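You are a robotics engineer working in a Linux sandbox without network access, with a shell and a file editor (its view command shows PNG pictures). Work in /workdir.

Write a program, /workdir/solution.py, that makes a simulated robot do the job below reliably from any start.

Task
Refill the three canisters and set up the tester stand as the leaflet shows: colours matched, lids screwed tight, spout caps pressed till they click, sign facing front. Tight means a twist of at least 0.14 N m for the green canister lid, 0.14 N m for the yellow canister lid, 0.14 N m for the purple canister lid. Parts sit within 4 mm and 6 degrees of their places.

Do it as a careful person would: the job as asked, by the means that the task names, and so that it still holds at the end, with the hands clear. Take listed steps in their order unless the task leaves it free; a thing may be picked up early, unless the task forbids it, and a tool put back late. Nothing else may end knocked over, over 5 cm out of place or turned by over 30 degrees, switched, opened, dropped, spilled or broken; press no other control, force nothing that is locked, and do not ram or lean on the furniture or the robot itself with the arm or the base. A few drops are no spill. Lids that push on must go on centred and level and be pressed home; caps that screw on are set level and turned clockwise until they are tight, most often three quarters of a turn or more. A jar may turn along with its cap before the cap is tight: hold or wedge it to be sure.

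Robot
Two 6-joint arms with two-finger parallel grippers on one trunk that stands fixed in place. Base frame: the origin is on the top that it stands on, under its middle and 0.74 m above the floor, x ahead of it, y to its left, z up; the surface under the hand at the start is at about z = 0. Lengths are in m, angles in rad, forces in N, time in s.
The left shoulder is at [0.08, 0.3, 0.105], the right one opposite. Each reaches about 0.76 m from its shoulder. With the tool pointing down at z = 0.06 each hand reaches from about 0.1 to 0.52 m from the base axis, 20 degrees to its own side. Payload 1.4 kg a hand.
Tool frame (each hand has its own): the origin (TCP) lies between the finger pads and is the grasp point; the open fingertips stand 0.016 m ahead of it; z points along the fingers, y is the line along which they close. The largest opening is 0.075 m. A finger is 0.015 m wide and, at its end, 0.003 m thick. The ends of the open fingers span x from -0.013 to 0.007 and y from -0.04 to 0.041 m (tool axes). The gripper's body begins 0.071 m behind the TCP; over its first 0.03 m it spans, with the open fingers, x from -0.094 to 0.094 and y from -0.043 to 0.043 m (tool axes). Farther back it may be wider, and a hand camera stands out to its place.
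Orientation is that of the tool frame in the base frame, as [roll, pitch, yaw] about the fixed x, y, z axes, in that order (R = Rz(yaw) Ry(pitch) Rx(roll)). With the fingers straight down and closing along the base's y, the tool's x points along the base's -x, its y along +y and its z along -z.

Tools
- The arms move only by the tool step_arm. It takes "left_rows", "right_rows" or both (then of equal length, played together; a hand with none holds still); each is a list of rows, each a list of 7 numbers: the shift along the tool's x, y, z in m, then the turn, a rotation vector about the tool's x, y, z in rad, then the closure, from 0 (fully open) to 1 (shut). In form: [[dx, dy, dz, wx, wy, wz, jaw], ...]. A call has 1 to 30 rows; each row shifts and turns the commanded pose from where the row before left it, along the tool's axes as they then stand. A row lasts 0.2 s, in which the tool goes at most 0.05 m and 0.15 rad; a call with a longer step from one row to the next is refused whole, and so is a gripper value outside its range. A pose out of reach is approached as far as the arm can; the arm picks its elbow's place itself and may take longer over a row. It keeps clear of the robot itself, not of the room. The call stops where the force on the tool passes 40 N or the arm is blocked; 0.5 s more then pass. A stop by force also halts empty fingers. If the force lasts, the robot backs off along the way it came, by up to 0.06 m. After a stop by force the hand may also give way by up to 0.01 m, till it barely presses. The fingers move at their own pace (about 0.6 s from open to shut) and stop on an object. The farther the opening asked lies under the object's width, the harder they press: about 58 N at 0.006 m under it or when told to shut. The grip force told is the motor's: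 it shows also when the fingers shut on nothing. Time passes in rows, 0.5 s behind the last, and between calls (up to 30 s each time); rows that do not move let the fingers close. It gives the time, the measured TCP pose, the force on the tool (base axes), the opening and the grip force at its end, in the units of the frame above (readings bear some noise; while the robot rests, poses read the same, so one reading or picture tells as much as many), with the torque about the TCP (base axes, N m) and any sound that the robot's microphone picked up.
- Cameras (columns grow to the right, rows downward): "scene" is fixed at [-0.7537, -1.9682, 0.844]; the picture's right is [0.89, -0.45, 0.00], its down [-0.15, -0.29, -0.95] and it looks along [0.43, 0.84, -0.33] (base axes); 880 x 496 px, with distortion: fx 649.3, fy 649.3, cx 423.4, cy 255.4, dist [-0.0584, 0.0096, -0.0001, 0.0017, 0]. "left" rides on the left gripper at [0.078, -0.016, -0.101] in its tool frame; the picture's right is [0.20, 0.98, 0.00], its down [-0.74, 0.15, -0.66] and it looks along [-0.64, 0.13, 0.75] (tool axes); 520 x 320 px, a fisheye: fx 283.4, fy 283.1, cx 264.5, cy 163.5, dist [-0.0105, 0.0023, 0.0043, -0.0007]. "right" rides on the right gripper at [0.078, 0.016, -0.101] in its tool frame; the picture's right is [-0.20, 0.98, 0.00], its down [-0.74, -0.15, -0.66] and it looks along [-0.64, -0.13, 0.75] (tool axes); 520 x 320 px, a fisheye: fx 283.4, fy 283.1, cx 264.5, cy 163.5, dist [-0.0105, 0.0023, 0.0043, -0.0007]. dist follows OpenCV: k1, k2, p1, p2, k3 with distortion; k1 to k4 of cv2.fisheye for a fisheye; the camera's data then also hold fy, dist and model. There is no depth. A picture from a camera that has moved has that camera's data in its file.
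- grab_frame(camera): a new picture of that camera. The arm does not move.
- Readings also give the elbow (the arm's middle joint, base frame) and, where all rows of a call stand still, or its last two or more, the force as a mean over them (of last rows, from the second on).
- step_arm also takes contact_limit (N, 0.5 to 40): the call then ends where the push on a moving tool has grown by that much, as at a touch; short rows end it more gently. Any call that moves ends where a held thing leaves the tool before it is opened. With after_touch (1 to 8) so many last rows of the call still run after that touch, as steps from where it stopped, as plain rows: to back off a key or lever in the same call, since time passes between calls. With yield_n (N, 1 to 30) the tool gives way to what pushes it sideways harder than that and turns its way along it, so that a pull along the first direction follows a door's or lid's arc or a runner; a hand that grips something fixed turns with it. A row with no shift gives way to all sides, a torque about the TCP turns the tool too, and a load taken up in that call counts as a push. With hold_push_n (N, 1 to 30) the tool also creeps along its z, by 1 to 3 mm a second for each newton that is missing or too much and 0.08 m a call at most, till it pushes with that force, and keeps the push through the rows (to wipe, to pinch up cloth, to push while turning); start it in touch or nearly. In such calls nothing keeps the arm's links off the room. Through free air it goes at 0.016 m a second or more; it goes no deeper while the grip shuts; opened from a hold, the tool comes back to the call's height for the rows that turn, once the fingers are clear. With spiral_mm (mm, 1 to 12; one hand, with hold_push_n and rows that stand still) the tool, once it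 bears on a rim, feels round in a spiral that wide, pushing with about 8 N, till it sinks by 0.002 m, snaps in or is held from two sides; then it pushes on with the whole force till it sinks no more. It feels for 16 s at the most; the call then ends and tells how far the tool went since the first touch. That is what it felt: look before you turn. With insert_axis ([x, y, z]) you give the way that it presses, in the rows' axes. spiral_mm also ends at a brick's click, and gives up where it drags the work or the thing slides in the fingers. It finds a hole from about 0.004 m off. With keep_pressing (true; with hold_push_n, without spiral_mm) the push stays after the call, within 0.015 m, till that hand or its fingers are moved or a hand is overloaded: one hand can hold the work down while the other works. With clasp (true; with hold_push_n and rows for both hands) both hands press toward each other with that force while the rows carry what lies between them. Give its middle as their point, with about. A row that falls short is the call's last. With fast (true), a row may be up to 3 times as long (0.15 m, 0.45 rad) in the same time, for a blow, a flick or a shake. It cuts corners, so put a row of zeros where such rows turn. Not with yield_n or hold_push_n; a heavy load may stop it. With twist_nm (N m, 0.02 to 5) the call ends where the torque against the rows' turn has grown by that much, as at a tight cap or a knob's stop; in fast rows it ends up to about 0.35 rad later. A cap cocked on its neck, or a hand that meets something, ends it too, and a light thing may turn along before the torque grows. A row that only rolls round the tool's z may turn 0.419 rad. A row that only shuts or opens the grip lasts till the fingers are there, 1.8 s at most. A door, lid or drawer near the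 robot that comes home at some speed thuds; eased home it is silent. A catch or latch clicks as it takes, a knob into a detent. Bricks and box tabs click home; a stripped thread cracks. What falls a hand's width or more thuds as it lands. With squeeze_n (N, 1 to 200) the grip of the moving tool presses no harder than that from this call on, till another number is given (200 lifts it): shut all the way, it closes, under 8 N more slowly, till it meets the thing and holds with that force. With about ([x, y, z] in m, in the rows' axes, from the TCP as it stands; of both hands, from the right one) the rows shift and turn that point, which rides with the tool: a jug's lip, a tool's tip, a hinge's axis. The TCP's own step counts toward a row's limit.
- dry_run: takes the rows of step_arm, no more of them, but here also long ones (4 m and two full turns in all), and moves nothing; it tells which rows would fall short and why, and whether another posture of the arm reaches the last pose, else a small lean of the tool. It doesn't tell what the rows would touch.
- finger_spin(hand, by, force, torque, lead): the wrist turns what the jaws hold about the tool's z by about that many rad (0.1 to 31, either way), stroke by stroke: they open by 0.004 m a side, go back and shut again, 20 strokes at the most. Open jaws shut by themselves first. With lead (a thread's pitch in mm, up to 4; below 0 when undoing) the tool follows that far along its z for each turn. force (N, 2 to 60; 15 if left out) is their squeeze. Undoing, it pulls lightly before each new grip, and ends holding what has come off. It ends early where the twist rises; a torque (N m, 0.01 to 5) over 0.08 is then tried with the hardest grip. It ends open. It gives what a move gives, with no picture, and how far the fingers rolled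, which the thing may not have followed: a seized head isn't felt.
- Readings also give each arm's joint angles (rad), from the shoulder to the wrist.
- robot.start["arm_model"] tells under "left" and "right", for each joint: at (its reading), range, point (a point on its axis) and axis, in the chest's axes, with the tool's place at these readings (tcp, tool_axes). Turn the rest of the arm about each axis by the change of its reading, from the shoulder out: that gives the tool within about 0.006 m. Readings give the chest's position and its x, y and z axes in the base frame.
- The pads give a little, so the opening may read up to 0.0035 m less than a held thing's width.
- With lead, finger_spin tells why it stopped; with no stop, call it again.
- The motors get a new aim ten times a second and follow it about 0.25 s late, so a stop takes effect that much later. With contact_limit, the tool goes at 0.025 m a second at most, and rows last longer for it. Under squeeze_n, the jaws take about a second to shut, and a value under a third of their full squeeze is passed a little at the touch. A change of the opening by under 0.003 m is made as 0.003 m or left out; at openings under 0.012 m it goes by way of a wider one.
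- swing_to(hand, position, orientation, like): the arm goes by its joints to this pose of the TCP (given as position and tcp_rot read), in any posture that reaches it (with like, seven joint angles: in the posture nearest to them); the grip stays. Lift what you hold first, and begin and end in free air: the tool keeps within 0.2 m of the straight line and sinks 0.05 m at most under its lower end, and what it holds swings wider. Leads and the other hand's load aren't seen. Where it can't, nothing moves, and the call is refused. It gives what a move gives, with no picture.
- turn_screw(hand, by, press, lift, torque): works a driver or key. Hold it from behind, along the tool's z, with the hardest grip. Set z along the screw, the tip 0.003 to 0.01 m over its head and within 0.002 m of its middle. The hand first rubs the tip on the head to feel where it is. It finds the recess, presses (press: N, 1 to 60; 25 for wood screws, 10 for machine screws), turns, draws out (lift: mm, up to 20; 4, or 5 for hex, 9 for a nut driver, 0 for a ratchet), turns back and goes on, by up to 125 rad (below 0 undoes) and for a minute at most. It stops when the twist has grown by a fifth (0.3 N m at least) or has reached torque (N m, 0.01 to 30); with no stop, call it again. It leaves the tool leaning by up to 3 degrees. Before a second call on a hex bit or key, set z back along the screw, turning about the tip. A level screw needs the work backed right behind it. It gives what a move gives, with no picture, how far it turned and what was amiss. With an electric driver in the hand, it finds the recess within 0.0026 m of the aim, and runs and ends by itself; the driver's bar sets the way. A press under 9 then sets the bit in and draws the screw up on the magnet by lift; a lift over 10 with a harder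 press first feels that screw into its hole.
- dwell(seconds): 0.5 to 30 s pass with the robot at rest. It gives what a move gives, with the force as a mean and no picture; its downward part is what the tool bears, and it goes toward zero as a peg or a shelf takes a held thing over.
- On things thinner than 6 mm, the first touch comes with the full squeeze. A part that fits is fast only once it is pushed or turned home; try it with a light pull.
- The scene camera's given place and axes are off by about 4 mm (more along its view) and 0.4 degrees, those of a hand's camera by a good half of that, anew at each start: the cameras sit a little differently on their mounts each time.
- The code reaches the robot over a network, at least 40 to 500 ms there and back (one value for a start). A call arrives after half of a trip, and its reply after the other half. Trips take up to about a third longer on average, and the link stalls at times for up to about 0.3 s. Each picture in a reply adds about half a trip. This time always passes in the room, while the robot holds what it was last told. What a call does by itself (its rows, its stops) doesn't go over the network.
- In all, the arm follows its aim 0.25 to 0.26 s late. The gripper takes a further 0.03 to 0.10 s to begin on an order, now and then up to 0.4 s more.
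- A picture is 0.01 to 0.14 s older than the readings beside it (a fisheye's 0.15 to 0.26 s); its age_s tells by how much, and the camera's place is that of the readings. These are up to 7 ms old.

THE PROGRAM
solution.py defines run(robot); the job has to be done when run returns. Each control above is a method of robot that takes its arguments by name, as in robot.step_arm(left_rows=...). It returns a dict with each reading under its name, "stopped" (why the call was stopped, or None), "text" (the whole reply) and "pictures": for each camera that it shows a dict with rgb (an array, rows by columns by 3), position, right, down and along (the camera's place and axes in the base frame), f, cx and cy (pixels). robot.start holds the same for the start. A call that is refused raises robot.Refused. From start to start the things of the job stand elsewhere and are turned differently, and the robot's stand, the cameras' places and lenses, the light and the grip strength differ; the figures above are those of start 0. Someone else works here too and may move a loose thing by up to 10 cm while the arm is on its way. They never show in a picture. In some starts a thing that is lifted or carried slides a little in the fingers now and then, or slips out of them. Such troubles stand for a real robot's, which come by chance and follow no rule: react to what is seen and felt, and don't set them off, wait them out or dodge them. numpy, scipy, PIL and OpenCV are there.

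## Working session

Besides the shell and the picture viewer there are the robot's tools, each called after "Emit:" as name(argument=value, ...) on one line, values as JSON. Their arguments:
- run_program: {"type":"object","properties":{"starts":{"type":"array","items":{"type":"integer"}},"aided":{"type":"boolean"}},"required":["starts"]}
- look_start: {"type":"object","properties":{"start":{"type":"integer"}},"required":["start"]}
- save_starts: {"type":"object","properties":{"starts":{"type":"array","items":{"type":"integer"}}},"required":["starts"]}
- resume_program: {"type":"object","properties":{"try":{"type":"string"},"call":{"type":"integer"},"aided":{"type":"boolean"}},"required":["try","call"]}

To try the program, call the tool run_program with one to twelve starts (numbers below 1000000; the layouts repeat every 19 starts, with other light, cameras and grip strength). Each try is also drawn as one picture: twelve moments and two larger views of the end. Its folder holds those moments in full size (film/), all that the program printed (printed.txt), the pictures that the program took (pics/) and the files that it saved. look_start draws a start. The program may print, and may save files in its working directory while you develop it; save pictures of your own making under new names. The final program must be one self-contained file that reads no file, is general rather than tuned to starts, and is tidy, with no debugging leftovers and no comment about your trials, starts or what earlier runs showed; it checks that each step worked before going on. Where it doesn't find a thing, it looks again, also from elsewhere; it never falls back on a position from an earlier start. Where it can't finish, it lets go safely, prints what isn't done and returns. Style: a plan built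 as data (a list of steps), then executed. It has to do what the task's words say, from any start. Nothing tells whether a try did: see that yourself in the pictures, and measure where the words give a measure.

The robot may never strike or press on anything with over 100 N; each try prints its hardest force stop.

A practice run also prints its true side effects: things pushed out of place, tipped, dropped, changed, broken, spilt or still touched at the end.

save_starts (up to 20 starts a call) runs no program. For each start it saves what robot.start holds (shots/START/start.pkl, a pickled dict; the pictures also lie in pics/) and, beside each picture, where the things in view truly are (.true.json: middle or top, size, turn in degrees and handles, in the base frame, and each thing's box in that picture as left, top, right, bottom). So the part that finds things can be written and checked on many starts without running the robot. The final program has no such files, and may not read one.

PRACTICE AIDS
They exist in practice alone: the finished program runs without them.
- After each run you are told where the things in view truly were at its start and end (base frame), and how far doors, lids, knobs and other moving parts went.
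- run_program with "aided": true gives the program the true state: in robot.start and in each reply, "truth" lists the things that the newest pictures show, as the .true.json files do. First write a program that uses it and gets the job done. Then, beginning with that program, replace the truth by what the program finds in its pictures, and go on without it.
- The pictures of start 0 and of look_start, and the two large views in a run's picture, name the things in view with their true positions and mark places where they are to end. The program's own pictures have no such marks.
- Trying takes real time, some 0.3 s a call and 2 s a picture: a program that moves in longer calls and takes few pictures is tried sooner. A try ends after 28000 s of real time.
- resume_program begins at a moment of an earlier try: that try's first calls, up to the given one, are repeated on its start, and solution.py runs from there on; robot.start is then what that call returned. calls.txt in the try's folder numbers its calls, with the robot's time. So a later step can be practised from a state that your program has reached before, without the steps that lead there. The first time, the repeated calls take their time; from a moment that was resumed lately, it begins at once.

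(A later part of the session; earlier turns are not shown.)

```bash
cd /workdir/dev && cat src/3_vision.py
```

```text
# ---------------------------------------------------------------- pictures

Outline = namedtuple("Outline", "points pixels normals shades")
Fit = namedtuple("Fit", "twist information evidence share count")


class Picture:
    """A hand camera's picture, with a map of each shade and of what the fingers hide."""

    def __init__(self, data, arm):
        self.data = data
        self.image = cv2.GaussianBlur(data["rgb"].astype(np.float32), (0, 0), 0.6)
        self.size = np.array(self.image.shape[1::-1])
        self.blocked = np.zeros(self.size[::-1], bool)
        logs = np.log(self.image + 12)
        tint = logs[..., 1] - (logs[..., 0] + logs[..., 2]) / 2
        bench = (tint > 0.08) & (tint < 0.25)
        if bench.mean() > 0.03:
            logs += np.log([122, 147, 133], dtype=np.float32) - np.median(logs[bench], axis=0)
        red, green, blue = logs.transpose(2, 0, 1)
        self.shades = {
            "green": np.minimum(green - red - 0.19, green - blue - 0.1) / 0.22,
            "yellow": (np.minimum(red, green) - blue - 3 * np.maximum(0, red - green - 0.3)) / 0.4,
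            "purple": np.minimum(blue - green, 2.5 * (red - green + 0.12)) / 0.25,
            "red": (red - green - 0.15 - 1.5 * np.maximum(0, np.abs(green - blue) - 0.15)) / 0.25,
            "light": 3 * (red - 4.6) - 8 * np.minimum(np.abs(green - red), 0.2), "dark": 3 * (4.9 - green), "any": np.ones_like(red)}
        self.bench = (np.abs(green - red - 0.186) < 0.07) & (np.abs(green - blue - 0.1) < 0.06) & (green > 4.3)
        if not arm.mount_checked and arm.gap > OPEN_GAP - 0.001:
            self.check_mount(arm)
        self.blocked = self.finger_mask(arm)

    def project(self, points):
        data = self.data
        radius = np.hypot(points[..., 0], points[..., 1]) + 1e-12
        angle = np.arctan2(radius, points[..., 2])
        scale = angle * np.polyval([*data["dist"][::-1], 1], angle ** 2) / radius
        return points[..., :2] * scale[..., None] * [data["f"], data["fy"]] + [data["cx"], data["cy"]]

    def rays(self, pixels):
        data = self.data
        flat = (pixels - np.array([data["cx"], data["cy"]])) / [data["f"], data["fy"]]
        bent = np.linalg.norm(flat, axis=1) + 1e-12
        angle = bent / np.polyval([*data["dist"][::-1], 1], bent ** 2)
        return np.c_[flat * (np.sin(angle) / bent)[:, None], np.cos(angle)]

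    def check_mount(self, arm):
        """Correct the camera's place on the hand by where it sees the open fingers."""
        fit = self.fit(Part("fingers"), inverse(arm.mount), np.diag(np.repeat([0.0025, 0.003], 3) ** 2), [])
        if fit and fit.share > 0.85:
            arm.mount, arm.mount_checked = inverse(twist_pose(fit.twist)) @ arm.mount, True

    def finger_mask(self, arm):
        mask = np.zeros(self.size[::-1], np.uint8)
        for side in (-1, 1):
            sections = self.project(apply(inverse(arm.mount), finger_points(arm.gap, side))).reshape(-1, 4, 2)
            for pair in zip(sections, sections[1:]):
                cv2.fillConvexPoly(mask, cv2.convexHull(np.vstack(pair).astype(np.int32)), 1)
        mask[int(0.84 * self.size[1]):] = 1
        return cv2.dilate(mask, cv2.getStructuringElement(cv2.MORPH_ELLIPSE, (9, 9))) > 0

    def shows(self, pixels):
        inside = ((pixels > 3) & (pixels < self.size - 4)).all(1)
        inside[inside] = ~self.blocked[pixels[inside, 1].astype(int), pixels[inside, 0].astype(int)]
        return inside

    def shade_at(self, shades, pixels):
        """Each row of pixels read in its own shade's map."""
        pixels = pixels.astype(np.float32)
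        values = np.zeros(pixels.shape[:2], np.float32)
        for shade in set(shades):
            rows = shades == shade
            values[rows] = cv2.remap(self.shades[shade], pixels[rows], None, cv2.INTER_LINEAR, borderMode=cv2.BORDER_REPLICATE)
        return values

    def outline(self, part, view, others):
        """The part's visible edges if it stood at the pose `view` in the camera frame."""
        eye = inverse(view)[:3, 3]
        pieces = [sample_edge(edge, eye) for edge in part.shape.edges]
        points, along, inward = (np.vstack(column) for column in zip(*pieces))
        shades = np.repeat([part.colour if e.shade == "own" else e.shade for e in part.shape.edges], [len(p[0]) for p in pieces])
        seen = apply(view, points)
        pixels = self.project(seen)
        along, inward = (self.project(apply(view, points + 1e-4 * way)) - pixels for way in (along, inward))
        normals = along[:, ::-1] * [1, -1] / (np.linalg.norm(along, axis=1)[:, None] + 1e-12)
        breadth = (normals * inward).sum(1) * np.linalg.norm(seen, axis=1) / (1e-4 * self.data["f"])
        keep = self.shows(pixels) & (np.abs(breadth) > 0.12)
        for solid in part.shape.solids:
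            keep[keep] = ~hides(solid, eye, points[keep], -0.0005)
        for other, other_view in others:
            into = inverse(other_view)
            for solid in other.shape.solids:
                keep[keep] = ~hides(solid, into[:3, 3], apply(into, seen[keep]), 0.002)
        return Outline(points[keep], pixels[keep], -np.sign(breadth[keep])[:, None] * normals[keep], shades[keep])

    def best_shift(self, outline, reach):
        """The shift in the picture that lays the outline best on its shades."""
        pixels, normals, shades = (column[::1 + len(outline.pixels) // 150] for column in outline[1:])
        steps = np.linspace(-reach, reach, 2 * min(int(reach / 1.5) + 1, 15) + 1)
        shifts = np.array(list(itertools.product(steps, steps)))
        inner, outer = (np.clip(self.shade_at(shades, (pixels + way * normals)[:, None] + shifts), 0.2, 1.2) for way in (-1.8, 2.2))
        weights = np.where(np.isin(shades, ("light", "dark")), 0.5, 1)
        return shifts[np.argmax(weights @ (inner - outer) * (1 - 0.1 * (shifts ** 2).sum(1) / reach ** 2))]

    def find_edges(self, outline, reach):
        """How far along its normal each point's edge lies, and whether one was found."""
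        offsets = np.arange(-reach - 2, reach + 2.01, 0.5)
        pixels = (outline.pixels[:, None] + offsets[:, None] * outline.normals[:, None]).astype(np.float32)
        profile = cv2.remap(self.image, pixels, None, cv2.INTER_CUBIC, borderMode=cv2.BORDER_REPLICATE)
        profile[outline.shades == "red"] @= np.array([[1, 0, 0], [-1, 0, 0], [0, 0, 0]], np.float32)
        slope = np.linalg.norm(profile[:, 5:-3] - profile[:, 3:-5], axis=2)
        shade = self.shade_at(outline.shades, pixels)
        inner, outer = shade[:, :-8], shade[:, 8:]
        fitting = np.where(np.isin(outline.shades, ("light", "dark"))[:, None], inner > outer + 0.15, inner > 0.7)
        peak = np.pad((slope[:, 1:-1] >= slope[:, :-2]) & (slope[:, 1:-1] > slope[:, 2:]), ((0, 0), (1, 1)))
        offsets = offsets[4:-4]
        merit = (fitting & peak & (slope > 5)) * np.minimum(slope, 25) * np.exp(-0.5 * (offsets / (0.6 * reach)) ** 2)
        rows, best = np.arange(len(merit)), np.clip(merit.argmax(1), 1, len(offsets) - 2)
        before, top, after = (slope[rows, best + i] for i in (-1, 0, 1))
        fine = np.clip(0.5 * (before - after) / np.minimum(before - 2 * top + after, -1e-6), -0.5, 0.5)
        return offsets[best] + 0.5 * fine, merit[rows, best] > 0

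    def pixel_rates(self, points, view):
        """How the points' pixels move with a twist of the part."""
        pixels = self.project(apply(view, points))
        moves = [np.eye(3)[i] for i in range(3)] + [np.cross(np.eye(3)[i], points) for i in range(3)]
        return np.stack([(self.project(apply(view, points + 1e-5 * move)) - pixels) / 1e-5 for move in moves], -1)

    def fit(self, part, view, spread, others):
        """Fit the part's outline, starting from `view` with that covariance. None if out of sight."""
        prior, twist = np.linalg.inv(spread), np.zeros(6)
        grain = max(1.0, 0.2 / length(apply(view, UP * part.shape.colour_z)))
        for reach in (None, 6, 4, 2.5, 2):
            now = view @ twist_pose(twist)
            outline = self.outline(part, now, others)
            if len(outline.points) < 16:
                return None
            rates = self.pixel_rates(outline.points, now)
            if reach is None:
                doubt = np.sqrt(np.einsum("nai,ij,naj->na", rates, spread, rates).max(1).mean())
                misses = outline.normals @ self.best_shift(outline, np.clip(3 * doubt, 4, 45))
                found, scales, noise = np.ones(len(misses), bool), [100], 10.0
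            else:
                misses, found = self.find_edges(outline, np.round(reach * grain))
                scales, noise = grain * np.maximum(reach * 0.6 ** np.arange(5), 0.5), grain
            rates = np.einsum("na,nai->ni", outline.normals, rates)
            misses = misses + rates @ twist
            for scale in scales:
                weights = found / (1 + ((misses - rates @ twist) / scale) ** 2) / noise ** 2
                information, evidence = (rates.T * weights) @ rates, rates.T @ (weights * misses)
                twist = np.linalg.solve(information + prior, evidence)
        agree = found & (np.abs(misses - rates @ twist) < 0.8 * grain)
        return Fit(twist, information, evidence, agree.mean(), int(agree.sum()))

    def patches(self, colour):
        """The pixels of each sizeable patch of a colour."""
        mask = ((self.shades[colour] > 0.9) & ~self.blocked).astype(np.uint8)
        count, labels, stats, _ = cv2.connectedComponentsWithStats(cv2.morphologyEx(mask, cv2.MORPH_CLOSE, np.ones((3, 3))))
        return [np.argwhere(labels == i)[:, ::-1] for i in range(1, count) if stats[i, cv2.CC_STAT_AREA] > 90]

    def covers(self, part, view, pixels):
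        """The share of the pixels that the part would cover."""
        into = inverse(view)
        far = apply(into, self.rays(pixels[::1 + len(pixels) // 150]))
        return np.any([hides(solid, into[:3, 3], far, 0.002) for solid in part.shape.solids], axis=0).mean()


# ---------------------------------------------------------------- what is known of the bench

ON_BENCH = (0.03, 0.03, 0.0003, 0.001, 0.001, 0.2)
SET_DOWN = (0.002, 0.002, 0.002, 0.02, 0.02, 0.02)
IN_SLOT = (0.0004, 0.0005, 0.001, 0.005, 0.06, 0.003)
IN_HAND = (0.002, 0.0005, 0.002, 0.01, 0.04, 0.015)
CELL = 0.01
GRID = np.stack(np.meshgrid(np.arange(0, 0.72, CELL), np.arange(-1, 1.1, CELL), [0.0], indexing="ij"), -1)[:, :, 0]
LEAFLET_X, LEAFLET_SLOPE = 0.47, 0.33
FIT_NOISE = np.diag(np.repeat([0.00025, 0.003], 3) ** 2)


class World:
    """The parts' poses and the arms' errors, with one covariance over them all."""

    def __init__(self, arms):
        self.arms = arms
        self.stand, self.sign, self.block = Part("stand"), Part("sign", "red"), Part("block")
        self.parts = [self.stand] + [Part(k, c) for k in ("lid", "canister", "roll", "cap") for c in COLOURS] + [self.sign]
        size = 0
        for owner, count in [(arm, len(ERROR_SPREAD)) for arm in arms] + [(part, 6) for part in self.parts]:
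            owner.states, size = slice(size, size + count), size + count
        self.covariance = np.diag(np.r_[ERROR_SPREAD, ERROR_SPREAD, np.zeros(6 * len(self.parts))] ** 2)
        self.votes = np.zeros(GRID.shape[:2])

    def part(self, kind, colour=None):
        return next(p for p in self.parts if p.kind == kind and colour in (None, p.colour))

    def known(self):
        return [part for part in self.parts + [self.block] if part.place is not None]

    def put(self, part, place, spread, holder=None, support=None):
        """Take the part to be at this place, whatever was thought before."""
        part.place, part.holder, part.support = place, holder, support
        self.covariance[part.states, :] = self.covariance[:, part.states] = 0
        self.doubt(part, spread)

    def doubt(self, part, spread):
        """Add doubt about a part's pose, along its own axes or, while it is held, along the tool's at the pads."""
        into = adjoint(inverse(part.place) @ pose(PAD)) if part.holder else np.eye(6)
        self.covariance[part.states, part.states] += into * np.square(spread) @ into.T

    def forget(self, part):
        part.lost_at = part.position
        self.put(part, None, np.zeros(6))

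    def account_for_motion(self, arm):
        """The play in a joint is drawn anew as the joint moves."""
        kept = np.exp(-np.abs(arm.joints - arm.seen_at) / 0.03 - 0.05)
        index = np.arange(arm.states.start, arm.states.stop)[PLAY]
        arm.errors[PLAY] *= kept
        arm.seen_at = arm.joints
        self.covariance[index, :] *= kept[:, None]
        self.covariance[:, index] *= kept
        self.covariance[index, index] += PLAY_SPREAD ** 2 * (1 - kept ** 2)
        self.covariance[arm.states, arm.states] += np.diag((0.01 * ERROR_SPREAD) ** 2)

    def sensitivity(self, arm, part):
        """How the states change the part's pose as that arm's camera sees it."""
        matrix = np.zeros((6, len(self.covariance)))
        if not part.holder:
            matrix[:, arm.states] = -adjoint(inverse(part.pose)) @ arm.error_twists()
        matrix[:, part.states] = np.eye(6)
        return matrix

    def in_the_way(self, arm, part, view):
        """The other parts that may hide this one, each with its pose in the camera frame."""
        into, result = inverse(arm.camera), []
        sight = apply(view, UP * part.shape.height / 2)
        for other in self.known():
            other_view = into @ other.pose
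            middle = apply(other_view, UP * other.shape.height / 2)
            aside = length(middle - sight * np.clip(middle @ sight / (sight @ sight), 0, 1))
            if other is not part and aside < sum(0.16 if p.kind == "stand" else 0.08 for p in (part, other)):
                result.append((other, other_view))
        return result

    def try_fit(self, arm, picture, part):
        view = inverse(arm.camera) @ part.pose
        if length(view[:3, 3]) > 0.62:
            return None
        matrix = self.sensitivity(arm, part)
        spread = matrix @ self.covariance @ matrix.T + FIT_NOISE
        fit = picture.fit(part, view, 2 * spread, self.in_the_way(arm, part, view))
        if fit and fit.twist @ np.linalg.solve(spread, fit.twist) > 40:
            return fit._replace(share=0.0)
        return fit

    def update(self, arm, part, fit):
        matrix = self.sensitivity(arm, part)
        cross = self.covariance @ matrix.T
        gain = cross @ np.linalg.inv(np.eye(6) + fit.information @ (matrix @ cross + FIT_NOISE))
        change = gain @ fit.evidence
        self.covariance -= gain @ fit.information @ cross.T
        self.covariance = (self.covariance + self.covariance.T) / 2
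        for each in self.arms:
            each.errors += change[each.states]
        for each in self.parts:
            if each.place is not None:
                each.place = each.place @ twist_pose(change[each.states])

    def observe(self, arm, picture):
        """Learn from a picture. Returns the parts that it shows where they were expected, or newly."""
        self.account_for_motion(arm)
        self.map_bench(arm, picture)
        seen = []
        for part in self.parts:
            if part.place is not None and part.holder in (None, arm) and not (part.support and part.kind in ("roll", "cap")):
                fit = self.try_fit(arm, picture, part)
                if fit and fit.share > 0.5 and fit.count >= 16:
                    self.update(arm, part, fit)
                    seen.append(part)
        seen += self.discover(arm, picture, seen)
        if self.sign in seen and not self.sign.holder and not self.sign.support:
            self.block.place = shifted(self.sign.pose, -UP * BLOCK_SLOT_Z)
            self.read_sign(arm, picture)
        return seen

    def map_bench(self, arm, picture):
        """Vote on which cells of the grid are bare bench."""
        camera = arm.camera
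        cells = np.linalg.norm(GRID - camera[:3, 3], axis=2) < 1.7 * camera[2, 3]
        pixels = picture.project(apply(inverse(camera), GRID[cells]))
        shown = picture.shows(pixels)
        cells[cells] = shown
        self.votes[cells] += picture.bench[tuple(pixels[shown, ::-1].T.astype(int))] - 0.4

    def guesses(self, arm, picture, part, colour, patch):
        """Where the part might stand if this patch of colour belongs to it."""
        camera = arm.camera
        rays = picture.rays(patch) @ camera[:3, :3].T
        if rays[:, 2].max() > -0.25:
            return []
        spots = camera[:3, 3] + rays * ((part.shape.colour_z - camera[2, 3]) / rays[:, 2:])
        middle = spots.mean(0) * [1, 1, 0]
        if not 0.02 < middle[0] < 0.66 or np.ptp(spots, axis=0).max() > (0.22 if part.kind != "cap" else 0.07):
            return []
        if part.place is None and middle[0] < LEAFLET_X:
            part.lost_at = middle
        if part.kind == "stand":
            return [pose(middle, turn(UP * yaw)) @ pose([0, -RING_Y[colour], 0]) for yaw in (0, -0.2, 0.2)]
        if part.kind == "sign":
            (x, y), sides, angle = cv2.minAreaRect(spots[:, :2].astype(np.float32))
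            yaw = (np.radians(angle) + np.pi / 2 * (sides[0] > sides[1]) + np.pi / 2) % np.pi - np.pi / 2
            return [pose([x, y, BLOCK_SLOT_Z], turn(UP * yaw))] if max(sides) > 0.125 else []
        if part.shape.height > 0.05:
            towards = (camera[:3, 3] - middle) * [1, 1, 0]
            middle -= 0.3 * part.shape.width * towards / length(towards)
        return [pose(middle)]

    def discover(self, arm, picture, seen):
        """Explain patches of colour by loose parts that were not found where expected."""
        found = []
        for colour in COLOURS + ("red",):
            for patch in picture.patches(colour):
                into = inverse(arm.camera)
                shown = [p for p in self.known() if p in seen + found or p.holder or p.support or p is self.stand]
                if any(picture.covers(p, into @ p.pose, patch) > 0.5 for p in shown if p.colour in (colour, None)):
                    continue
                options = [p for p in self.parts if p not in shown and (p.colour == colour or p is self.stand and colour in COLOURS)]
                trials = [self.try_guess(arm, picture, part, guess, patch)
                          for part in options for guess in self.guesses(arm, picture, part, colour, patch)]
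                trials = [trial for trial in trials if trial]
                if trials:
                    _, part, guess, fit = max(trials, key=lambda trial: trial[0])
                    self.put(part, guess, ON_BENCH)
                    self.update(arm, part, fit)
                    found.append(part)
        return found

    def try_place(self, arm, picture, part, place, spread):
        """How the part would fit the picture if it were at that place."""
        kept = part.place, self.covariance.copy()
        self.put(part, place, spread, part.holder, part.support)
        fit = self.try_fit(arm, picture, part)
        part.place, self.covariance = kept
        return fit

    def try_guess(self, arm, picture, part, guess, patch):
        fit = self.try_place(arm, picture, part, guess, ON_BENCH)
        if fit and fit.share > 0.5:
            guess = guess @ twist_pose(fit.twist * [1, 1, 0, 0, 0, part.kind in ("stand", "sign")])
            fit = self.try_place(arm, picture, part, guess, ON_BENCH)
        if fit and fit.share > (0.7 if part.place is None else 0.78) and fit.count >= (250 if part is self.stand else 32):
            cover = picture.covers(part, inverse(arm.camera) @ guess @ twist_pose(fit.twist), patch)
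            if cover > 0.9:
                return fit.share * cover, part, guess, fit
        return None

    def refit(self, arm, picture, part, places, spread):
        """Take the part to be at whichever of these places fits the picture best. Returns whether any does."""
        trials = [(self.try_place(arm, picture, part, place, spread), place) for place in places]
        trials = [(fit, place) for fit, place in trials if fit and fit.share > 0.6 and fit.count >= 24]
        if trials:
            fit, place = max(trials, key=lambda trial: trial[0].share)
            self.put(part, place, spread, part.holder, part.support)
            self.update(arm, part, fit)
        return bool(trials)

    def refit_load(self, arm, picture):
        """Find the held part again after it has slid or swung between the pads."""
        slides = itertools.product((0, -0.004, 0.004), (0, 0.004, 0.008, 0.012, -0.004), (0, -0.1, 0.1, -0.2, 0.2))
        places = [shifted(turned(arm.load.place, [0, swing, 0], PAD), [x, 0, z]) for x, z, swing in slides]
        return self.refit(arm, picture, arm.load, places, IN_HAND)

    def is_capped(self, arm, picture, lid):
        """Whether the lid's own colour covers the dark hole of its spout."""
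        hole = [[x, y, lid.shape.height] for x, y in itertools.product(np.linspace(-0.005, 0.005, 5), repeat=2)]
        pixels = picture.project(apply(inverse(arm.camera) @ lid.pose, hole))
        return (picture.shade_at(np.array([lid.colour]), pixels[None]) > 0.7).mean() > 0.9

    def read_sign(self, arm, picture):
        """The back of the sign is plain red: turn its frame round if the front looks so, or the back does not."""
        view = inverse(arm.camera) @ self.sign.pose
        eye = inverse(view)[:3, 3]
        pixels = picture.project(apply(view, list(itertools.product([0], np.linspace(-0.06, 0.06, 13), (0.02, 0.027, 0.034)))))
        if abs(eye[0]) > 0.3 * length(eye) and picture.shows(pixels).all():
            plain = (picture.shade_at(np.array(["red"]), pixels[None]) > 0.8).mean() > 0.7
            if plain != (eye[0] > 0):
                self.put(self.sign, self.sign.pose @ pose(axes=turn(UP * np.pi)), (0.002, 0.002, 0.0003, 0.01, 0.01, 0.02))
```

```bash
cd /workdir/dev && cat src/4_plan.py
```

```text
# ---------------------------------------------------------------- where the arms can go

# How a part is held: the pads' height over its base, the gaps to come and to leave with, the
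# squeeze, and what it costs to lean the hand.
Grip = namedtuple("Grip", "height coming leaving squeeze lean_cost")
GRIPS = {"canister": Grip(0.075, 0.075, 0.067, 18, 1.5), "roll": Grip(0.075, 0.072, 0.058, 14, 1.5),
         "lid": Grip(0.0095, 0.075, 0.075, 20, 4), "cap": Grip(0.0105, 0.055, 0.047, 14, 4),
         "sign": Grip(0.043, 0.04, 0.017, 40, 20)}
# A way to take or leave a part: the tool's pose there, how far above that it hovers first, and the gap.
Reach = namedtuple("Reach", "cost arm tool hover gap")
LEANS = np.radians([0, 10, -10, 20, -20, 30, -30, 38])
HEADINGS = np.radians(np.arange(-180, 180, 15))
TUCKED = np.array([0, -0.45, 1.35, 1.1, np.pi / 2, 0])
POLE = Tube(0, 0, 0.05, 0, 0.8)
NO_WAY, RELAY_COST = 1000.0, 6.0


def hover_over(part):
    """How far above its grip the hand passes over a part."""
    return part.shape.height + 0.035 - GRIPS[part.kind].height


def grips_on(part, place, lean):
    """Tool poses with this lean that hold the part when it is at this place."""
    point = apply(place, UP * GRIPS[part.kind].height)
    headings = HEADINGS
    if part.kind == "sign":
        headings = np.arctan2(place[1, 1], place[0, 1]) + np.array([0, np.pi])
    return [pose(point, tool_axes(heading, lean)) @ pose(-PAD) for heading in headings]


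def presses_on(part, lean):
    """Tool poses with this lean that set the lowest edge of the shut fingertips on the middle of the part's top."""
    top, edge = apply(part.pose, UP * part.shape.height), np.array([0.007 * np.sign(lean), 0, FINGER[0][0]])
    return [pose(top, tool_axes(heading, lean)) @ pose(-edge) for heading in HEADINGS]


class Planner:
    """Chooses grips and routes that keep clear of all that is known."""

    def __init__(self, world):
        self.world = world

    def room(self, balls):
        """The distances from the bench, the left wall, the leaflet's side of the bench and the pole."""
        bare = self.world.votes > 0
        ys = GRID[0, :, 1]
        wall = max(ys[bare.sum(0) > 15].max(initial=0) - 0.03, 0.42)
        depth = bare[GRID[:, 0, 0] >= LEAFLET_X].sum(0)
        front = LEAFLET_X + CELL * np.maximum(minimum_filter1d(depth, 5) - 1.5, 0)
        x, y, z, radius = balls.T
        ahead = np.minimum(np.interp(y, ys, front) + LEAFLET_SLOPE * z, 0.73) - x
        ahead = np.where(x < 0.7, np.maximum(ahead, z - 0.28), ahead)
        return [(distance - radius).min() for distance in (z, wall - y, ahead, distance_to(POLE, balls[:, :3]))]

    def clearances(self, arm, postures, gap, load=None, ignore=()):
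        """How near the arm comes to each thing in these postures. `load` is a part and its place in the hand."""
        hand = arm.hand_balls(gap)
        if load:
            points = apply(load[1], np.vstack([surface_points(solid) for solid in load[0].shape.solids]))
            hand = np.vstack([hand, np.c_[points, np.zeros(len(points))]])
        balls, own = [], []
        for joints in postures:
            near, far = arm.link_balls(joints)
            moved = np.c_[apply(arm.true_tool(joints), hand[:, :3]), hand[:, 3]]
            own.append(gap_between(moved, near))
            balls += [moved, far, near[2:]]
        balls = np.vstack(balls)
        result = self.room(balls) + [min(own)]
        for part in self.world.known():
            if part not in ignore and not part.holder:
                local = apply(inverse(part.pose), balls[:, :3])
                result += [(distance_to(solid, local) - balls[:, 3]).min() for solid in part.shape.solids]
        for other in self.world.arms:
            if other is not arm and other not in ignore:
                result.append(gap_between(balls, other.body_balls()) - 0.015)
        return np.array(result)

    def route(self, arm, goal):
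        """Joint waypoints to the goal: the shortest way over raised postures that has room, or else the roomiest."""
        start, load = arm.joints, arm.load and (arm.load, arm.load.place)
        at_ends = self.clearances(arm, [start, goal], arm.gap, load)
        paths = [joint_path([start, first, second, goal]) for first in raised(arm, start) for second in raised(arm, goal)]
        best_room, best = 0.005, None
        for path in sorted(paths, key=len):
            room = self.clearances(arm, path, arm.gap, load)
            room = room[room < at_ends - 0.003 - 0.1 * np.abs(at_ends)].min(initial=1)
            if room > best_room:
                best_room, best = room, path[1:]
            if room > 0.025:
                break
        if best is None:
            raise NoRoute(f"no clear route for the {arm.side} arm")
        return best

    def best_reach(self, arm, tools, hover, gap, load=None, ignore=(), margin=0.07):
        """The tool pose, of these, that is easiest on the joints and has most room."""
        options, ignore = [], [*ignore, *self.world.arms]
        for tool in tools:
            postures = [arm.solve(shifted(tool, UP * share * hover), margin) for share in (0, 1)]
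            if postures[0] is not None and postures[1] is not None:
                options.append((max(arm.strain(joints) for joints in postures), postures, tool))
        best = Reach(NO_WAY, arm, None, hover, gap)
        for strain, (low, high), tool in sorted(options, key=lambda option: option[0]):
            if strain >= best.cost:
                break
            room = np.minimum(self.clearances(arm, [low, (low + high) / 2], gap, ignore=ignore),
                              self.clearances(arm, [high], gap, load, ignore))
            cost = strain + 3 * (np.clip(1 - room[1:] / 0.02, 0, None) ** 2).sum()
            if room.min() > 0 and cost < best.cost:
                best = best._replace(cost=cost, tool=tool)
        return best

    def to_take(self, arm, part, place, lean):
        return self.best_reach(arm, grips_on(part, place, lean), hover_over(part), GRIPS[part.kind].coming, ignore=[part])

    def to_leave(self, arm, part, held, seat, margin=0.07):
        """How to bring a part that is held so to its seat."""
        yaws = [0] if part.kind == "sign" else HEADINGS
        tools = [seat.release() @ pose(axes=turn(UP * yaw)) @ inverse(held) for yaw in yaws]
        ignore = [part, seat.support] if part.kind == "cap" else [part]
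        return self.best_reach(arm, tools, seat.entry - seat.released, GRIPS[part.kind].leaving, (part, held), ignore, margin)

    def to_touch(self, part, tools_for, hover, gap):
        """Either arm's way to one of the poses that `tools_for` gives, with the least lean that will do."""
        for lean in LEANS:
            reaches = [self.best_reach(arm, tools_for(lean), hover, gap, ignore=[part]) for arm in self.world.arms]
            best = min(reaches, key=lambda reach: reach.cost)
            if best.tool is not None:
                return best
        raise Trouble(f"no room to get at the {part.name}")

    def transfer(self, part, place, seat, arms):
        """The cheapest way for one arm to take the part at that place, counting the way to leave it."""
        best = Reach(NO_WAY, None, None, 0, 0)
        for lean, arm in itertools.product(LEANS, arms):
            cost = abs(lean) * GRIPS[part.kind].lean_cost
            if cost < best.cost:
                take = self.to_take(arm, part, place, lean)
                if cost + take.cost < best.cost:
                    cost += take.cost + self.to_leave(arm, part, inverse(take.tool) @ place, seat).cost
                    best = min(best, take._replace(cost=cost), key=lambda reach: reach.cost)
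        return best

    def free_spots(self, part):
        """Seats on bare bench between the arms, the roomiest first."""
        room = cv2.distanceTransform(binary_closing(self.world.votes > 0).astype(np.uint8), cv2.DIST_L2, 5) * CELL
        for other in self.world.known():
            if other is not part:
                local = apply(inverse(other.pose), GRID + UP * 0.01)
                room = np.min([room] + [distance_to(solid, local) for solid in other.shape.solids], axis=0)
        merit = np.minimum(room, 0.1) - 0.15 * np.linalg.norm(GRID - [0.28, 0, 0], axis=2) - (room < 0.055)
        spots = []
        while len(spots) < 6 and merit.max() > -0.5:
            spot = GRID[np.unravel_index(merit.argmax(), merit.shape)]
            merit[np.linalg.norm(GRID - spot, axis=2) < 0.07] = -1
            spots.append(Seat(None, pose(spot), 0.015, 0, 0))
        return spots

    def first_leg(self, part, seat):
        """How to take the part, and where to: its seat, or a spot where the other arm takes over."""
        arms = self.world.arms
        direct = self.transfer(part, part.pose, seat, arms)
        best = direct.cost, direct, seat
        if direct.cost > RELAY_COST and part.kind != "sign":
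            for spot in self.free_spots(part):
                second = self.transfer(part, spot.pose(), seat, arms)
                if second.cost < min(best[0], direct.cost - 2):
                    first = self.transfer(part, part.pose, spot, arms)
                    best = min(best, (max(first.cost, second.cost) + 2, first, spot), key=lambda leg: leg[0])
                if best[0] < RELAY_COST:
                    break
        if best[0] >= NO_WAY:
            raise Trouble(f"no way to bring the {part.name} to its place")
        return best[1:]

    def stroke(self, lid):
        """The arm and the tool poses that turn the lid farthest clockwise in one grip, and at which of them to come down."""
        options = []
        ignore = [part for part in self.world.parts if part.colour == lid.colour and part.kind != "cap"] + self.world.arms
        for lean, arm in itertools.product(LEANS[[0, 1, 3]], self.world.arms):
            run, entries = [], []
            for tool in 2 * grips_on(lid, pose(lid.position), lean)[::-1]:
                joints = arm.solve(tool, 0.06)
                if joints is None or self.clearances(arm, [joints], OPEN_GAP, ignore=ignore).min() < 0.004:
                    run, entries = [], []
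                    continue
                if arm.solve(shifted(tool, UP * hover_over(lid)), 0.04) is not None:
                    entries = entries + [len(run)]
                run = run + [tool]
                if entries and len(run) > 6:
                    options.append((len(run) - 15 * lean, arm, run, entries[0]))
        if not options:
            raise Trouble(f"no room to turn the {lid.name}")
        return max(options, key=lambda option: option[0])[1:]


class Seat(namedtuple("Seat", "support place entry mouth released")):
    """Where a part is to rest on its support, and at what heights over that it comes in, meets the mouth and is released."""

    def pose(self, above=0.0):
        return (self.support.pose @ self.place if self.support else self.place) @ pose(UP * above)

    def release(self):
        return self.pose(self.released)

    def height(self, part):
        return (inverse(self.pose()) @ part.pose)[2, 3]


def gap_between(first, second):
    return (cdist(first[:, :3], second[:, :3]) - first[:, 3:] - second[:, 3]).min()


def raised(arm, joints):
    """This posture, and others with the hand straight above it or the arm tucked up."""
    above = [arm.solve(shifted(arm.true_tool(joints), UP * rise)) for rise in (0.04, 0.08, 0.13)]
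    tucked = [joints + share * (TUCKED - joints) * [0, 1, 1, 1, 1, 0] for share in (0, 0.2, 0.45, 1)]
    return tucked + [posture for posture in above if posture is not None]


def joint_path(corners):
    path = [corners[0]]
    for corner in corners[1:]:
        count = int(np.ceil(length((corner - path[-1]) * [1.3, 1.3, 1.2, 0.8, 0.7, 0.7]) / 0.1))
        path += list(np.linspace(path[-1], corner, count + 1)[1:])
    return path
```

```bash
cd /workdir/dev && cat src/5_job.py
```

```text
# ---------------------------------------------------------------- the skills

# Postures to look from, but for the first joint: to the robot's middle, straight ahead, outwards and round the arm's foot.
INWARD, AHEAD = [-0.3, 1.45, 1.4, 1.2, 1.9], [-0.1, 1.55, 1.45, 1.57, 0]
OUTWARD, NEAR = [-0.3, 1.45, 1.4, 1.95, -1.9], [-0.6, 1.7, 1.45, 1.95, 1.3]
SURVEY = [[heading, *rest] for rest, headings in ((INWARD, (0.55, 0, -0.8)), (NEAR, (-1.0, 0.2)), (AHEAD, (0.6, 0, -0.6)),
                                                  (OUTWARD, (-0.4, 0.8))) for heading in headings]
SEARCH = [[heading, *rest] for rest in (AHEAD, INWARD, OUTWARD, NEAR) for heading in np.arange(-1.2, 1.3, 0.4)]
CLEAR_SIGHT = np.array([0, -0.3, 0.95])
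TRIES = 4
HARDEST_GRIP = 58
STROKE_PRESSES = (10, 35, 35, 35, 35, 38, 38)
TIGHT_TWIST = 0.22
CAP_PRESSES = (4, 14, 22, 28, 33)
# The way of the sign's lower corner: across the slot, along it, over its floor, and how far the sign is tipped.
SLOTTING = np.array([(0.0025, -0.012, 0.014, 0.1), (0.0025, -0.012, 0.004, 0.1), (-0.006, -0.012, 0.004, 0.1),
                     (-0.016, -0.012, 0.004, 0.1), (0, -0.012, 0.002, 0.1), (0, 0.012, 0.002, 0.1), (0, 0.012, 0, 0.04),
                     (0, 0.012, -0.002, -0.02), (0, 0, -0.005, -0.02), (0, 0, -0.003, 0)])
SKEW, UPRIGHT = 0.06, 0.05


class Job:
    def __init__(self, robot):
        self.link = Link(robot)
        self.arms = [Arm(self.link, side) for side in ("left", "right")]
        self.world = World(self.arms)
        self.planner = Planner(self.world)
        self.upset = False

    def photograph(self, arm):
        return Picture(self.link.call("grab_frame", camera=arm.side)["pictures"][arm.side], arm)

    def look(self, arm):
        return self.world.observe(arm, self.photograph(arm))

    def park(self, arm):
        goal = TUCKED + [-0.1, 0, 0, 0, 0, 0]
        if length(arm.joints - goal) > 0.2:
            arm.travel(self.planner.route(arm, goal))

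    def go(self, arm, joints):
        """Bring an arm to a posture, with the other one parked if it is anywhere near."""
        other = next(each for each in self.arms if each is not arm)
        if abs(other.tool[1, 3] - arm.true_tool(joints)[1, 3]) < 0.4:
            self.park(other)
        arm.travel(self.planner.route(arm, joints))

    def view_from(self, arm, joints):
        """Look from a posture. Returns what was seen, or None if there is not known to be room for it."""
        if self.planner.clearances(arm, [np.array(joints)], arm.gap, ignore=self.arms).min() < 0.015:
            return None
        try:
            self.go(arm, np.array(joints))
        except NoRoute:
            return None
        return self.look(arm)

    def survey(self):
        for arm in self.arms:
            arm.travel(joint_path([arm.joints, arm.joints - [0, 0.25, 0, 0, 0, 0]])[1:])
        for arm in self.arms:
            views = SURVEY
            for _ in range(2):
                views = [view for view in views if self.view_from(arm, view) is None]
            self.park(arm)
        for part in self.world.parts:
            self.find(part)

    def find(self, part):
        """Unless it is known where the part is, look from view after view, first towards where it was lost."""
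        def remoteness(view):
            sight = apply(inverse(view[0].true_tool(np.array(view[1])) @ view[0].mount), part.lost_at * [1, 1, 0])
            return length(sight / length(sight) - CLEAR_SIGHT) + length(sight)

        views = list(itertools.product(self.arms, SEARCH))
        while part.place is None:
            if not views:
                raise Trouble(f"the {part.name} is nowhere to be seen")
            views.sort(key=remoteness)
            self.view_from(*views.pop(0))

    def approach(self, part, reach):
        """Bring the open fingers round the part, looking on the way down."""
        arm, planned = reach.arm, part.position
        relative = inverse(pose(planned) if part.kind != "sign" else part.pose) @ reach.tool
        arm.jaw = 1 - reach.gap / OPEN_GAP
        self.go(arm, arm.solve(shifted(reach.tool, UP * reach.hover), -0.1))
        for above in (reach.hover, 0):
            if part not in self.look(arm) and not part.support:
                self.world.forget(part)
            if part.place is None or length(part.position - planned) > 0.02:
                raise Trouble(f"the {part.name} is not where it was")
            tool = (pose(part.position) if part.kind != "sign" else part.pose) @ relative
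            if above:
                arm.move([shifted(tool, UP * above * 0.6), shifted(tool, UP * 0.003)])
            arm.steer(tool, 0.0025)

    def grip(self, arm, part, squeeze):
        arm.set_gap(0, squeeze_n=squeeze)
        if not arm.grips(part):
            raise Trouble(f"the fingers missed the {part.name}")

    def take(self, part, reach):
        arm, grip = reach.arm, GRIPS[part.kind]
        self.approach(part, reach)
        self.grip(arm, part, grip.squeeze)
        held = inverse(arm.tool) @ part.pose
        middle = apply(held, UP * grip.height)
        square = np.cross(held[:3, 2], held[:3, 2] * [1, 0, 1])
        self.world.put(part, shifted(turned(held, square, middle), -middle * [0, 1, 0]), IN_HAND, holder=arm)
        arm.load, self.link.snapped = part, False
        arm.move([shifted(arm.tool, UP * reach.hover)])
        self.check_load(arm)

    def check_load(self, arm):
        """See that the part is still in the fingers, and where."""
        if not arm.grips(arm.load):
            raise Trouble(f"the {arm.load.name} has slipped")
        picture = self.photograph(arm)
        if arm.load not in self.world.observe(arm, picture):
            self.world.refit_load(arm, picture)

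    def insert(self, arm, part, seat, yaw):
        """Line the held part up over the seat's mouth by sight and lower it till it touches."""
        for _ in range(TRIES):
            if seat.height(part) > seat.mouth - 0.002 or not seat.mouth:
                for above in (0.007, 0.004):
                    self.check_load(arm)
                    arm.steer(seat.pose(seat.mouth + above) @ yaw @ inverse(part.place), 0.001)
            arm.move([seat.pose(seat.released - 0.003) @ yaw @ inverse(part.place)], contact_limit=10)
            self.look(arm)
            if seat.height(part) < seat.released + 0.003:
                return
        raise Trouble(f"the {part.name} does not go into its place")

    def slot_in(self, arm, sign, seat):
        """Feel for the rail's top, work one corner of the sign into the slot and along to its end, then lower the other."""
        end = np.sign(arm.tool[1, 0])

        def tool(across, along, height, tip, yaw=0):
            tipped = turned(np.eye(4), [-end * tip, 0, 0], np.array([0, end * SIGN_END, 0]))
            return seat.pose() @ pose([across, end * along, height], turn(UP * yaw)) @ tipped @ inverse(sign.place)

        for _ in range(TRIES):
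            arm.press([tool(0, 0, seat.mouth + 0.012, 0, SKEW)], 0)
            self.check_load(arm)
            arm.steer(tool(0, 0, seat.mouth + 0.008, 0, SKEW), 0.0015)
            arm.move([tool(0, 0, seat.mouth - 0.007, 0, SKEW)])
            sign.place = sign.place @ pose(UP * (seat.mouth - seat.height(sign)))
            arm.press([tool(0, 0, seat.mouth + 0.008, 0, SKEW), tool(*SLOTTING[0])], 0)
            self.check_load(arm)
            arm.steer(tool(*SLOTTING[0]), 0.001)
            arm.move([tool(*row) for leg in zip(SLOTTING, SLOTTING[1:]) for row in np.linspace(*leg, 4)[1:]])
            self.look(arm)
            if seat.height(sign) < 0.003:
                return
        raise Trouble("the sign does not go into its slot")

    def let_go(self, arm, part, seat):
        if part.kind == "sign" and seat.support:
            self.world.put(part, seat.pose(), IN_SLOT, support=seat.support)
        else:
            self.world.put(part, seat.pose() if seat.released else part.pose, SET_DOWN, support=seat.support)
        arm.load = None
        arm.set_gap(GRIPS[part.kind].leaving)
        self.look(arm)
        arm.move([shifted(arm.tool, UP * hover_over(part))])
        self.look(arm)

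    def seat_of(self, part):
        world = self.world
        if part.kind == "canister":
            return Seat(world.stand, pose([0, RING_Y[part.colour], PLATE_Z]), 0.039, RING_Z - PLATE_Z, 0)
        if part.kind == "sign":
            return Seat(world.stand, pose([SLOT_X, 0, PLATE_Z]), 0.06, RAIL_Z - PLATE_Z, 0)
        if part.kind == "cap":
            return Seat(world.part("lid", part.colour), pose(UP * 0.017), 0.021, 0.006, 0.001)
        if part.kind == "roll":
            return Seat(world.part("canister", part.colour), pose(UP * 0.004), 0.111, 0.096, 0.036)
        return Seat(world.part("canister", part.colour), pose(UP * 0.0915), 0.0235, 0.0085, 0)

    def put_down(self, part, seats):
        """Leave the held part at the first of these seats that its arm reaches."""
        arm = part.holder
        for seat in seats:
            reach = self.planner.to_leave(arm, part, part.place, seat, 0)
            if reach.tool is not None:
                yaw = inverse(seat.release()) @ reach.tool @ part.place
                self.go(arm, arm.solve(shifted(reach.tool, UP * reach.hover), -0.1))
                if part.kind == "sign" and seat.support:
                    self.slot_in(arm, part, seat)
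                else:
                    self.insert(arm, part, seat, yaw)
                return self.let_go(arm, part, seat)
        raise Trouble(f"there is nowhere to put the {part.name}")

    def place(self, part):
        """Bring a part to its seat, by way of the bench if one grip will not do."""
        self.find(self.world.stand)
        for _ in range(TRIES):
            seat = self.seat_of(part)
            if not part.holder:
                self.find(part)
                reach, seat = self.planner.first_leg(part, seat)
                self.take(part, reach)
            self.put_down(part, [seat] + self.planner.free_spots(part))
            if part.support:
                return
        raise Trouble(f"the {part.name} does not get to its place")

    def screw(self, lid):
        """Turn the lid stroke by stroke. Pressing on it keeps the canister from turning along."""
        arm, tools, entry = self.planner.stroke(lid)
        relative = [pose(-lid.position) @ tool for tool in tools]

        def around(indices):
            return [pose(lid.position) @ relative[i] for i in indices]

        self.approach(lid, Reach(0, arm, tools[entry], hover_over(lid), OPEN_GAP))
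        at, last = entry, len(tools) - 1
        for force in STROKE_PRESSES:
            arm.press(around(range(at, -1, -1)), 0)
            self.look(arm)
            arm.steer(*around([0]), 0.002)
            self.grip(arm, lid, HARDEST_GRIP)
            arm.press(around([0]), force)
            twists = []
            for at in range(2 - last % 2, last + 1, 2):
                arm.press(around([at - 1, at]), force)
                twists.append(arm.read("wrist_torque")[2])
            arm.press(around([last]), 0)
            arm.set_gap(OPEN_GAP)
            self.world.doubt(lid, SET_DOWN)
            self.look(arm)
            if np.mean(twists[-4:]) > TIGHT_TWIST:
                arm.press(around(range(last, entry - 1, -1)), 0)
                arm.move([shifted(arm.tool, UP * hover_over(lid))])
                self.look(arm)
                return
        raise Trouble(f"the {lid.name} does not get tight")

    def press(self, cap):
        """Unless the cap has snapped in already, press on it with the shut fingertips till it does."""
        lid = cap.support
        if self.link.snapped:
            return
        cap.place = self.seat_of(cap).release()
        reach = self.planner.to_touch(cap, lambda lean: presses_on(cap, lean), 0.02, 0)
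        arm, relative = reach.arm, pose(-lid.position) @ reach.tool
        arm.jaw = 1.0
        self.go(arm, arm.solve(shifted(reach.tool, UP * reach.hover), -0.1))
        for above in (0.008, 0.005):
            self.look(arm)
            arm.steer(pose(lid.position + UP * above) @ relative, 0.0015)
        tool = pose(lid.position) @ relative
        for force in CAP_PRESSES:
            if not self.link.snapped:
                arm.press([tool], force)
        arm.press([tool, shifted(tool, UP * reach.hover)], 0)
        if not self.link.snapped:
            raise Trouble(f"the {cap.name} does not click")

    def straighten(self, sign):
        """The slot leaves the sign some play: pinch it upright if it has tipped."""
        seat, grip = self.seat_of(sign), GRIPS["sign"]
        for _ in range(TRIES):
            if lean_of(inverse(seat.pose()) @ sign.pose) < UPRIGHT:
                return
            reach = self.planner.to_touch(sign, lambda lean: grips_on(sign, seat.pose(), lean), hover_over(sign), grip.leaving)
            self.approach(sign, reach)
            self.grip(reach.arm, sign, grip.squeeze)
            self.let_go(reach.arm, sign, seat)
        raise Trouble("the sign does not stay upright")

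    def recover(self):
        """After a mishap, give up what is no longer held and raise the hands."""
        for arm in self.arms:
            if arm.load and not arm.grips(arm.load):
                self.world.forget(arm.load)
                arm.load = None
            arm.aim = arm.chain(arm.joints)[0]
            if not arm.load and arm.jaw == 1:
                arm.set_gap(OPEN_GAP)
            for rise in (0.06, 0.04, 0.02):
                if arm.tool[2, 3] < 0.17 and arm.solve(shifted(arm.tool, UP * rise), 0) is not None:
                    arm.move([shifted(arm.tool, UP * rise)])
                    break
        self.upset = False

    def free_hands(self):
        """Set down whatever is still held."""
        for arm in self.arms:
            if arm.load:
                self.put_down(arm.load, self.planner.free_spots(arm.load))

    def stand_back(self):
        for arm in self.arms:
            self.park(arm)

    def attempt(self, action, *arguments):
        """Carry out an action, trying again after each mishap. Returns whether it worked."""
        for _ in range(TRIES):
            try:
                if self.upset:
                    self.recover()
                action(self, *arguments)
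                return True
            except Trouble as trouble:
                self.upset = True
                print(f"Mishap: {trouble}")
        return False

    def execute(self, plan):
        """Work through the steps. Once one fails, the later ones of its colour are left out."""
        given_up = set()
        for action, kind, colour in plan:
            part = self.world.part(kind, colour)
            if colour in given_up or not self.attempt(action, part):
                print(f"Not done: {action.__name__} the {part.name}")
                given_up.add(colour)
                self.attempt(Job.free_hands)
        self.attempt(Job.stand_back)


# ---------------------------------------------------------------- the job, in the leaflet's order

PLAN = ([(Job.place, kind, colour) for kind in ("canister", "roll") for colour in COLOURS]
        + [(action, "lid", colour) for colour in COLOURS for action in (Job.place, Job.screw)]
        + [(action, "cap", colour) for colour in COLOURS for action in (Job.place, Job.press)]
        + [(action, "sign", "red") for action in (Job.place, Job.straighten)])


def run(robot):
    job = Job(robot)
    job.attempt(Job.survey)
    job.execute(PLAN)
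```

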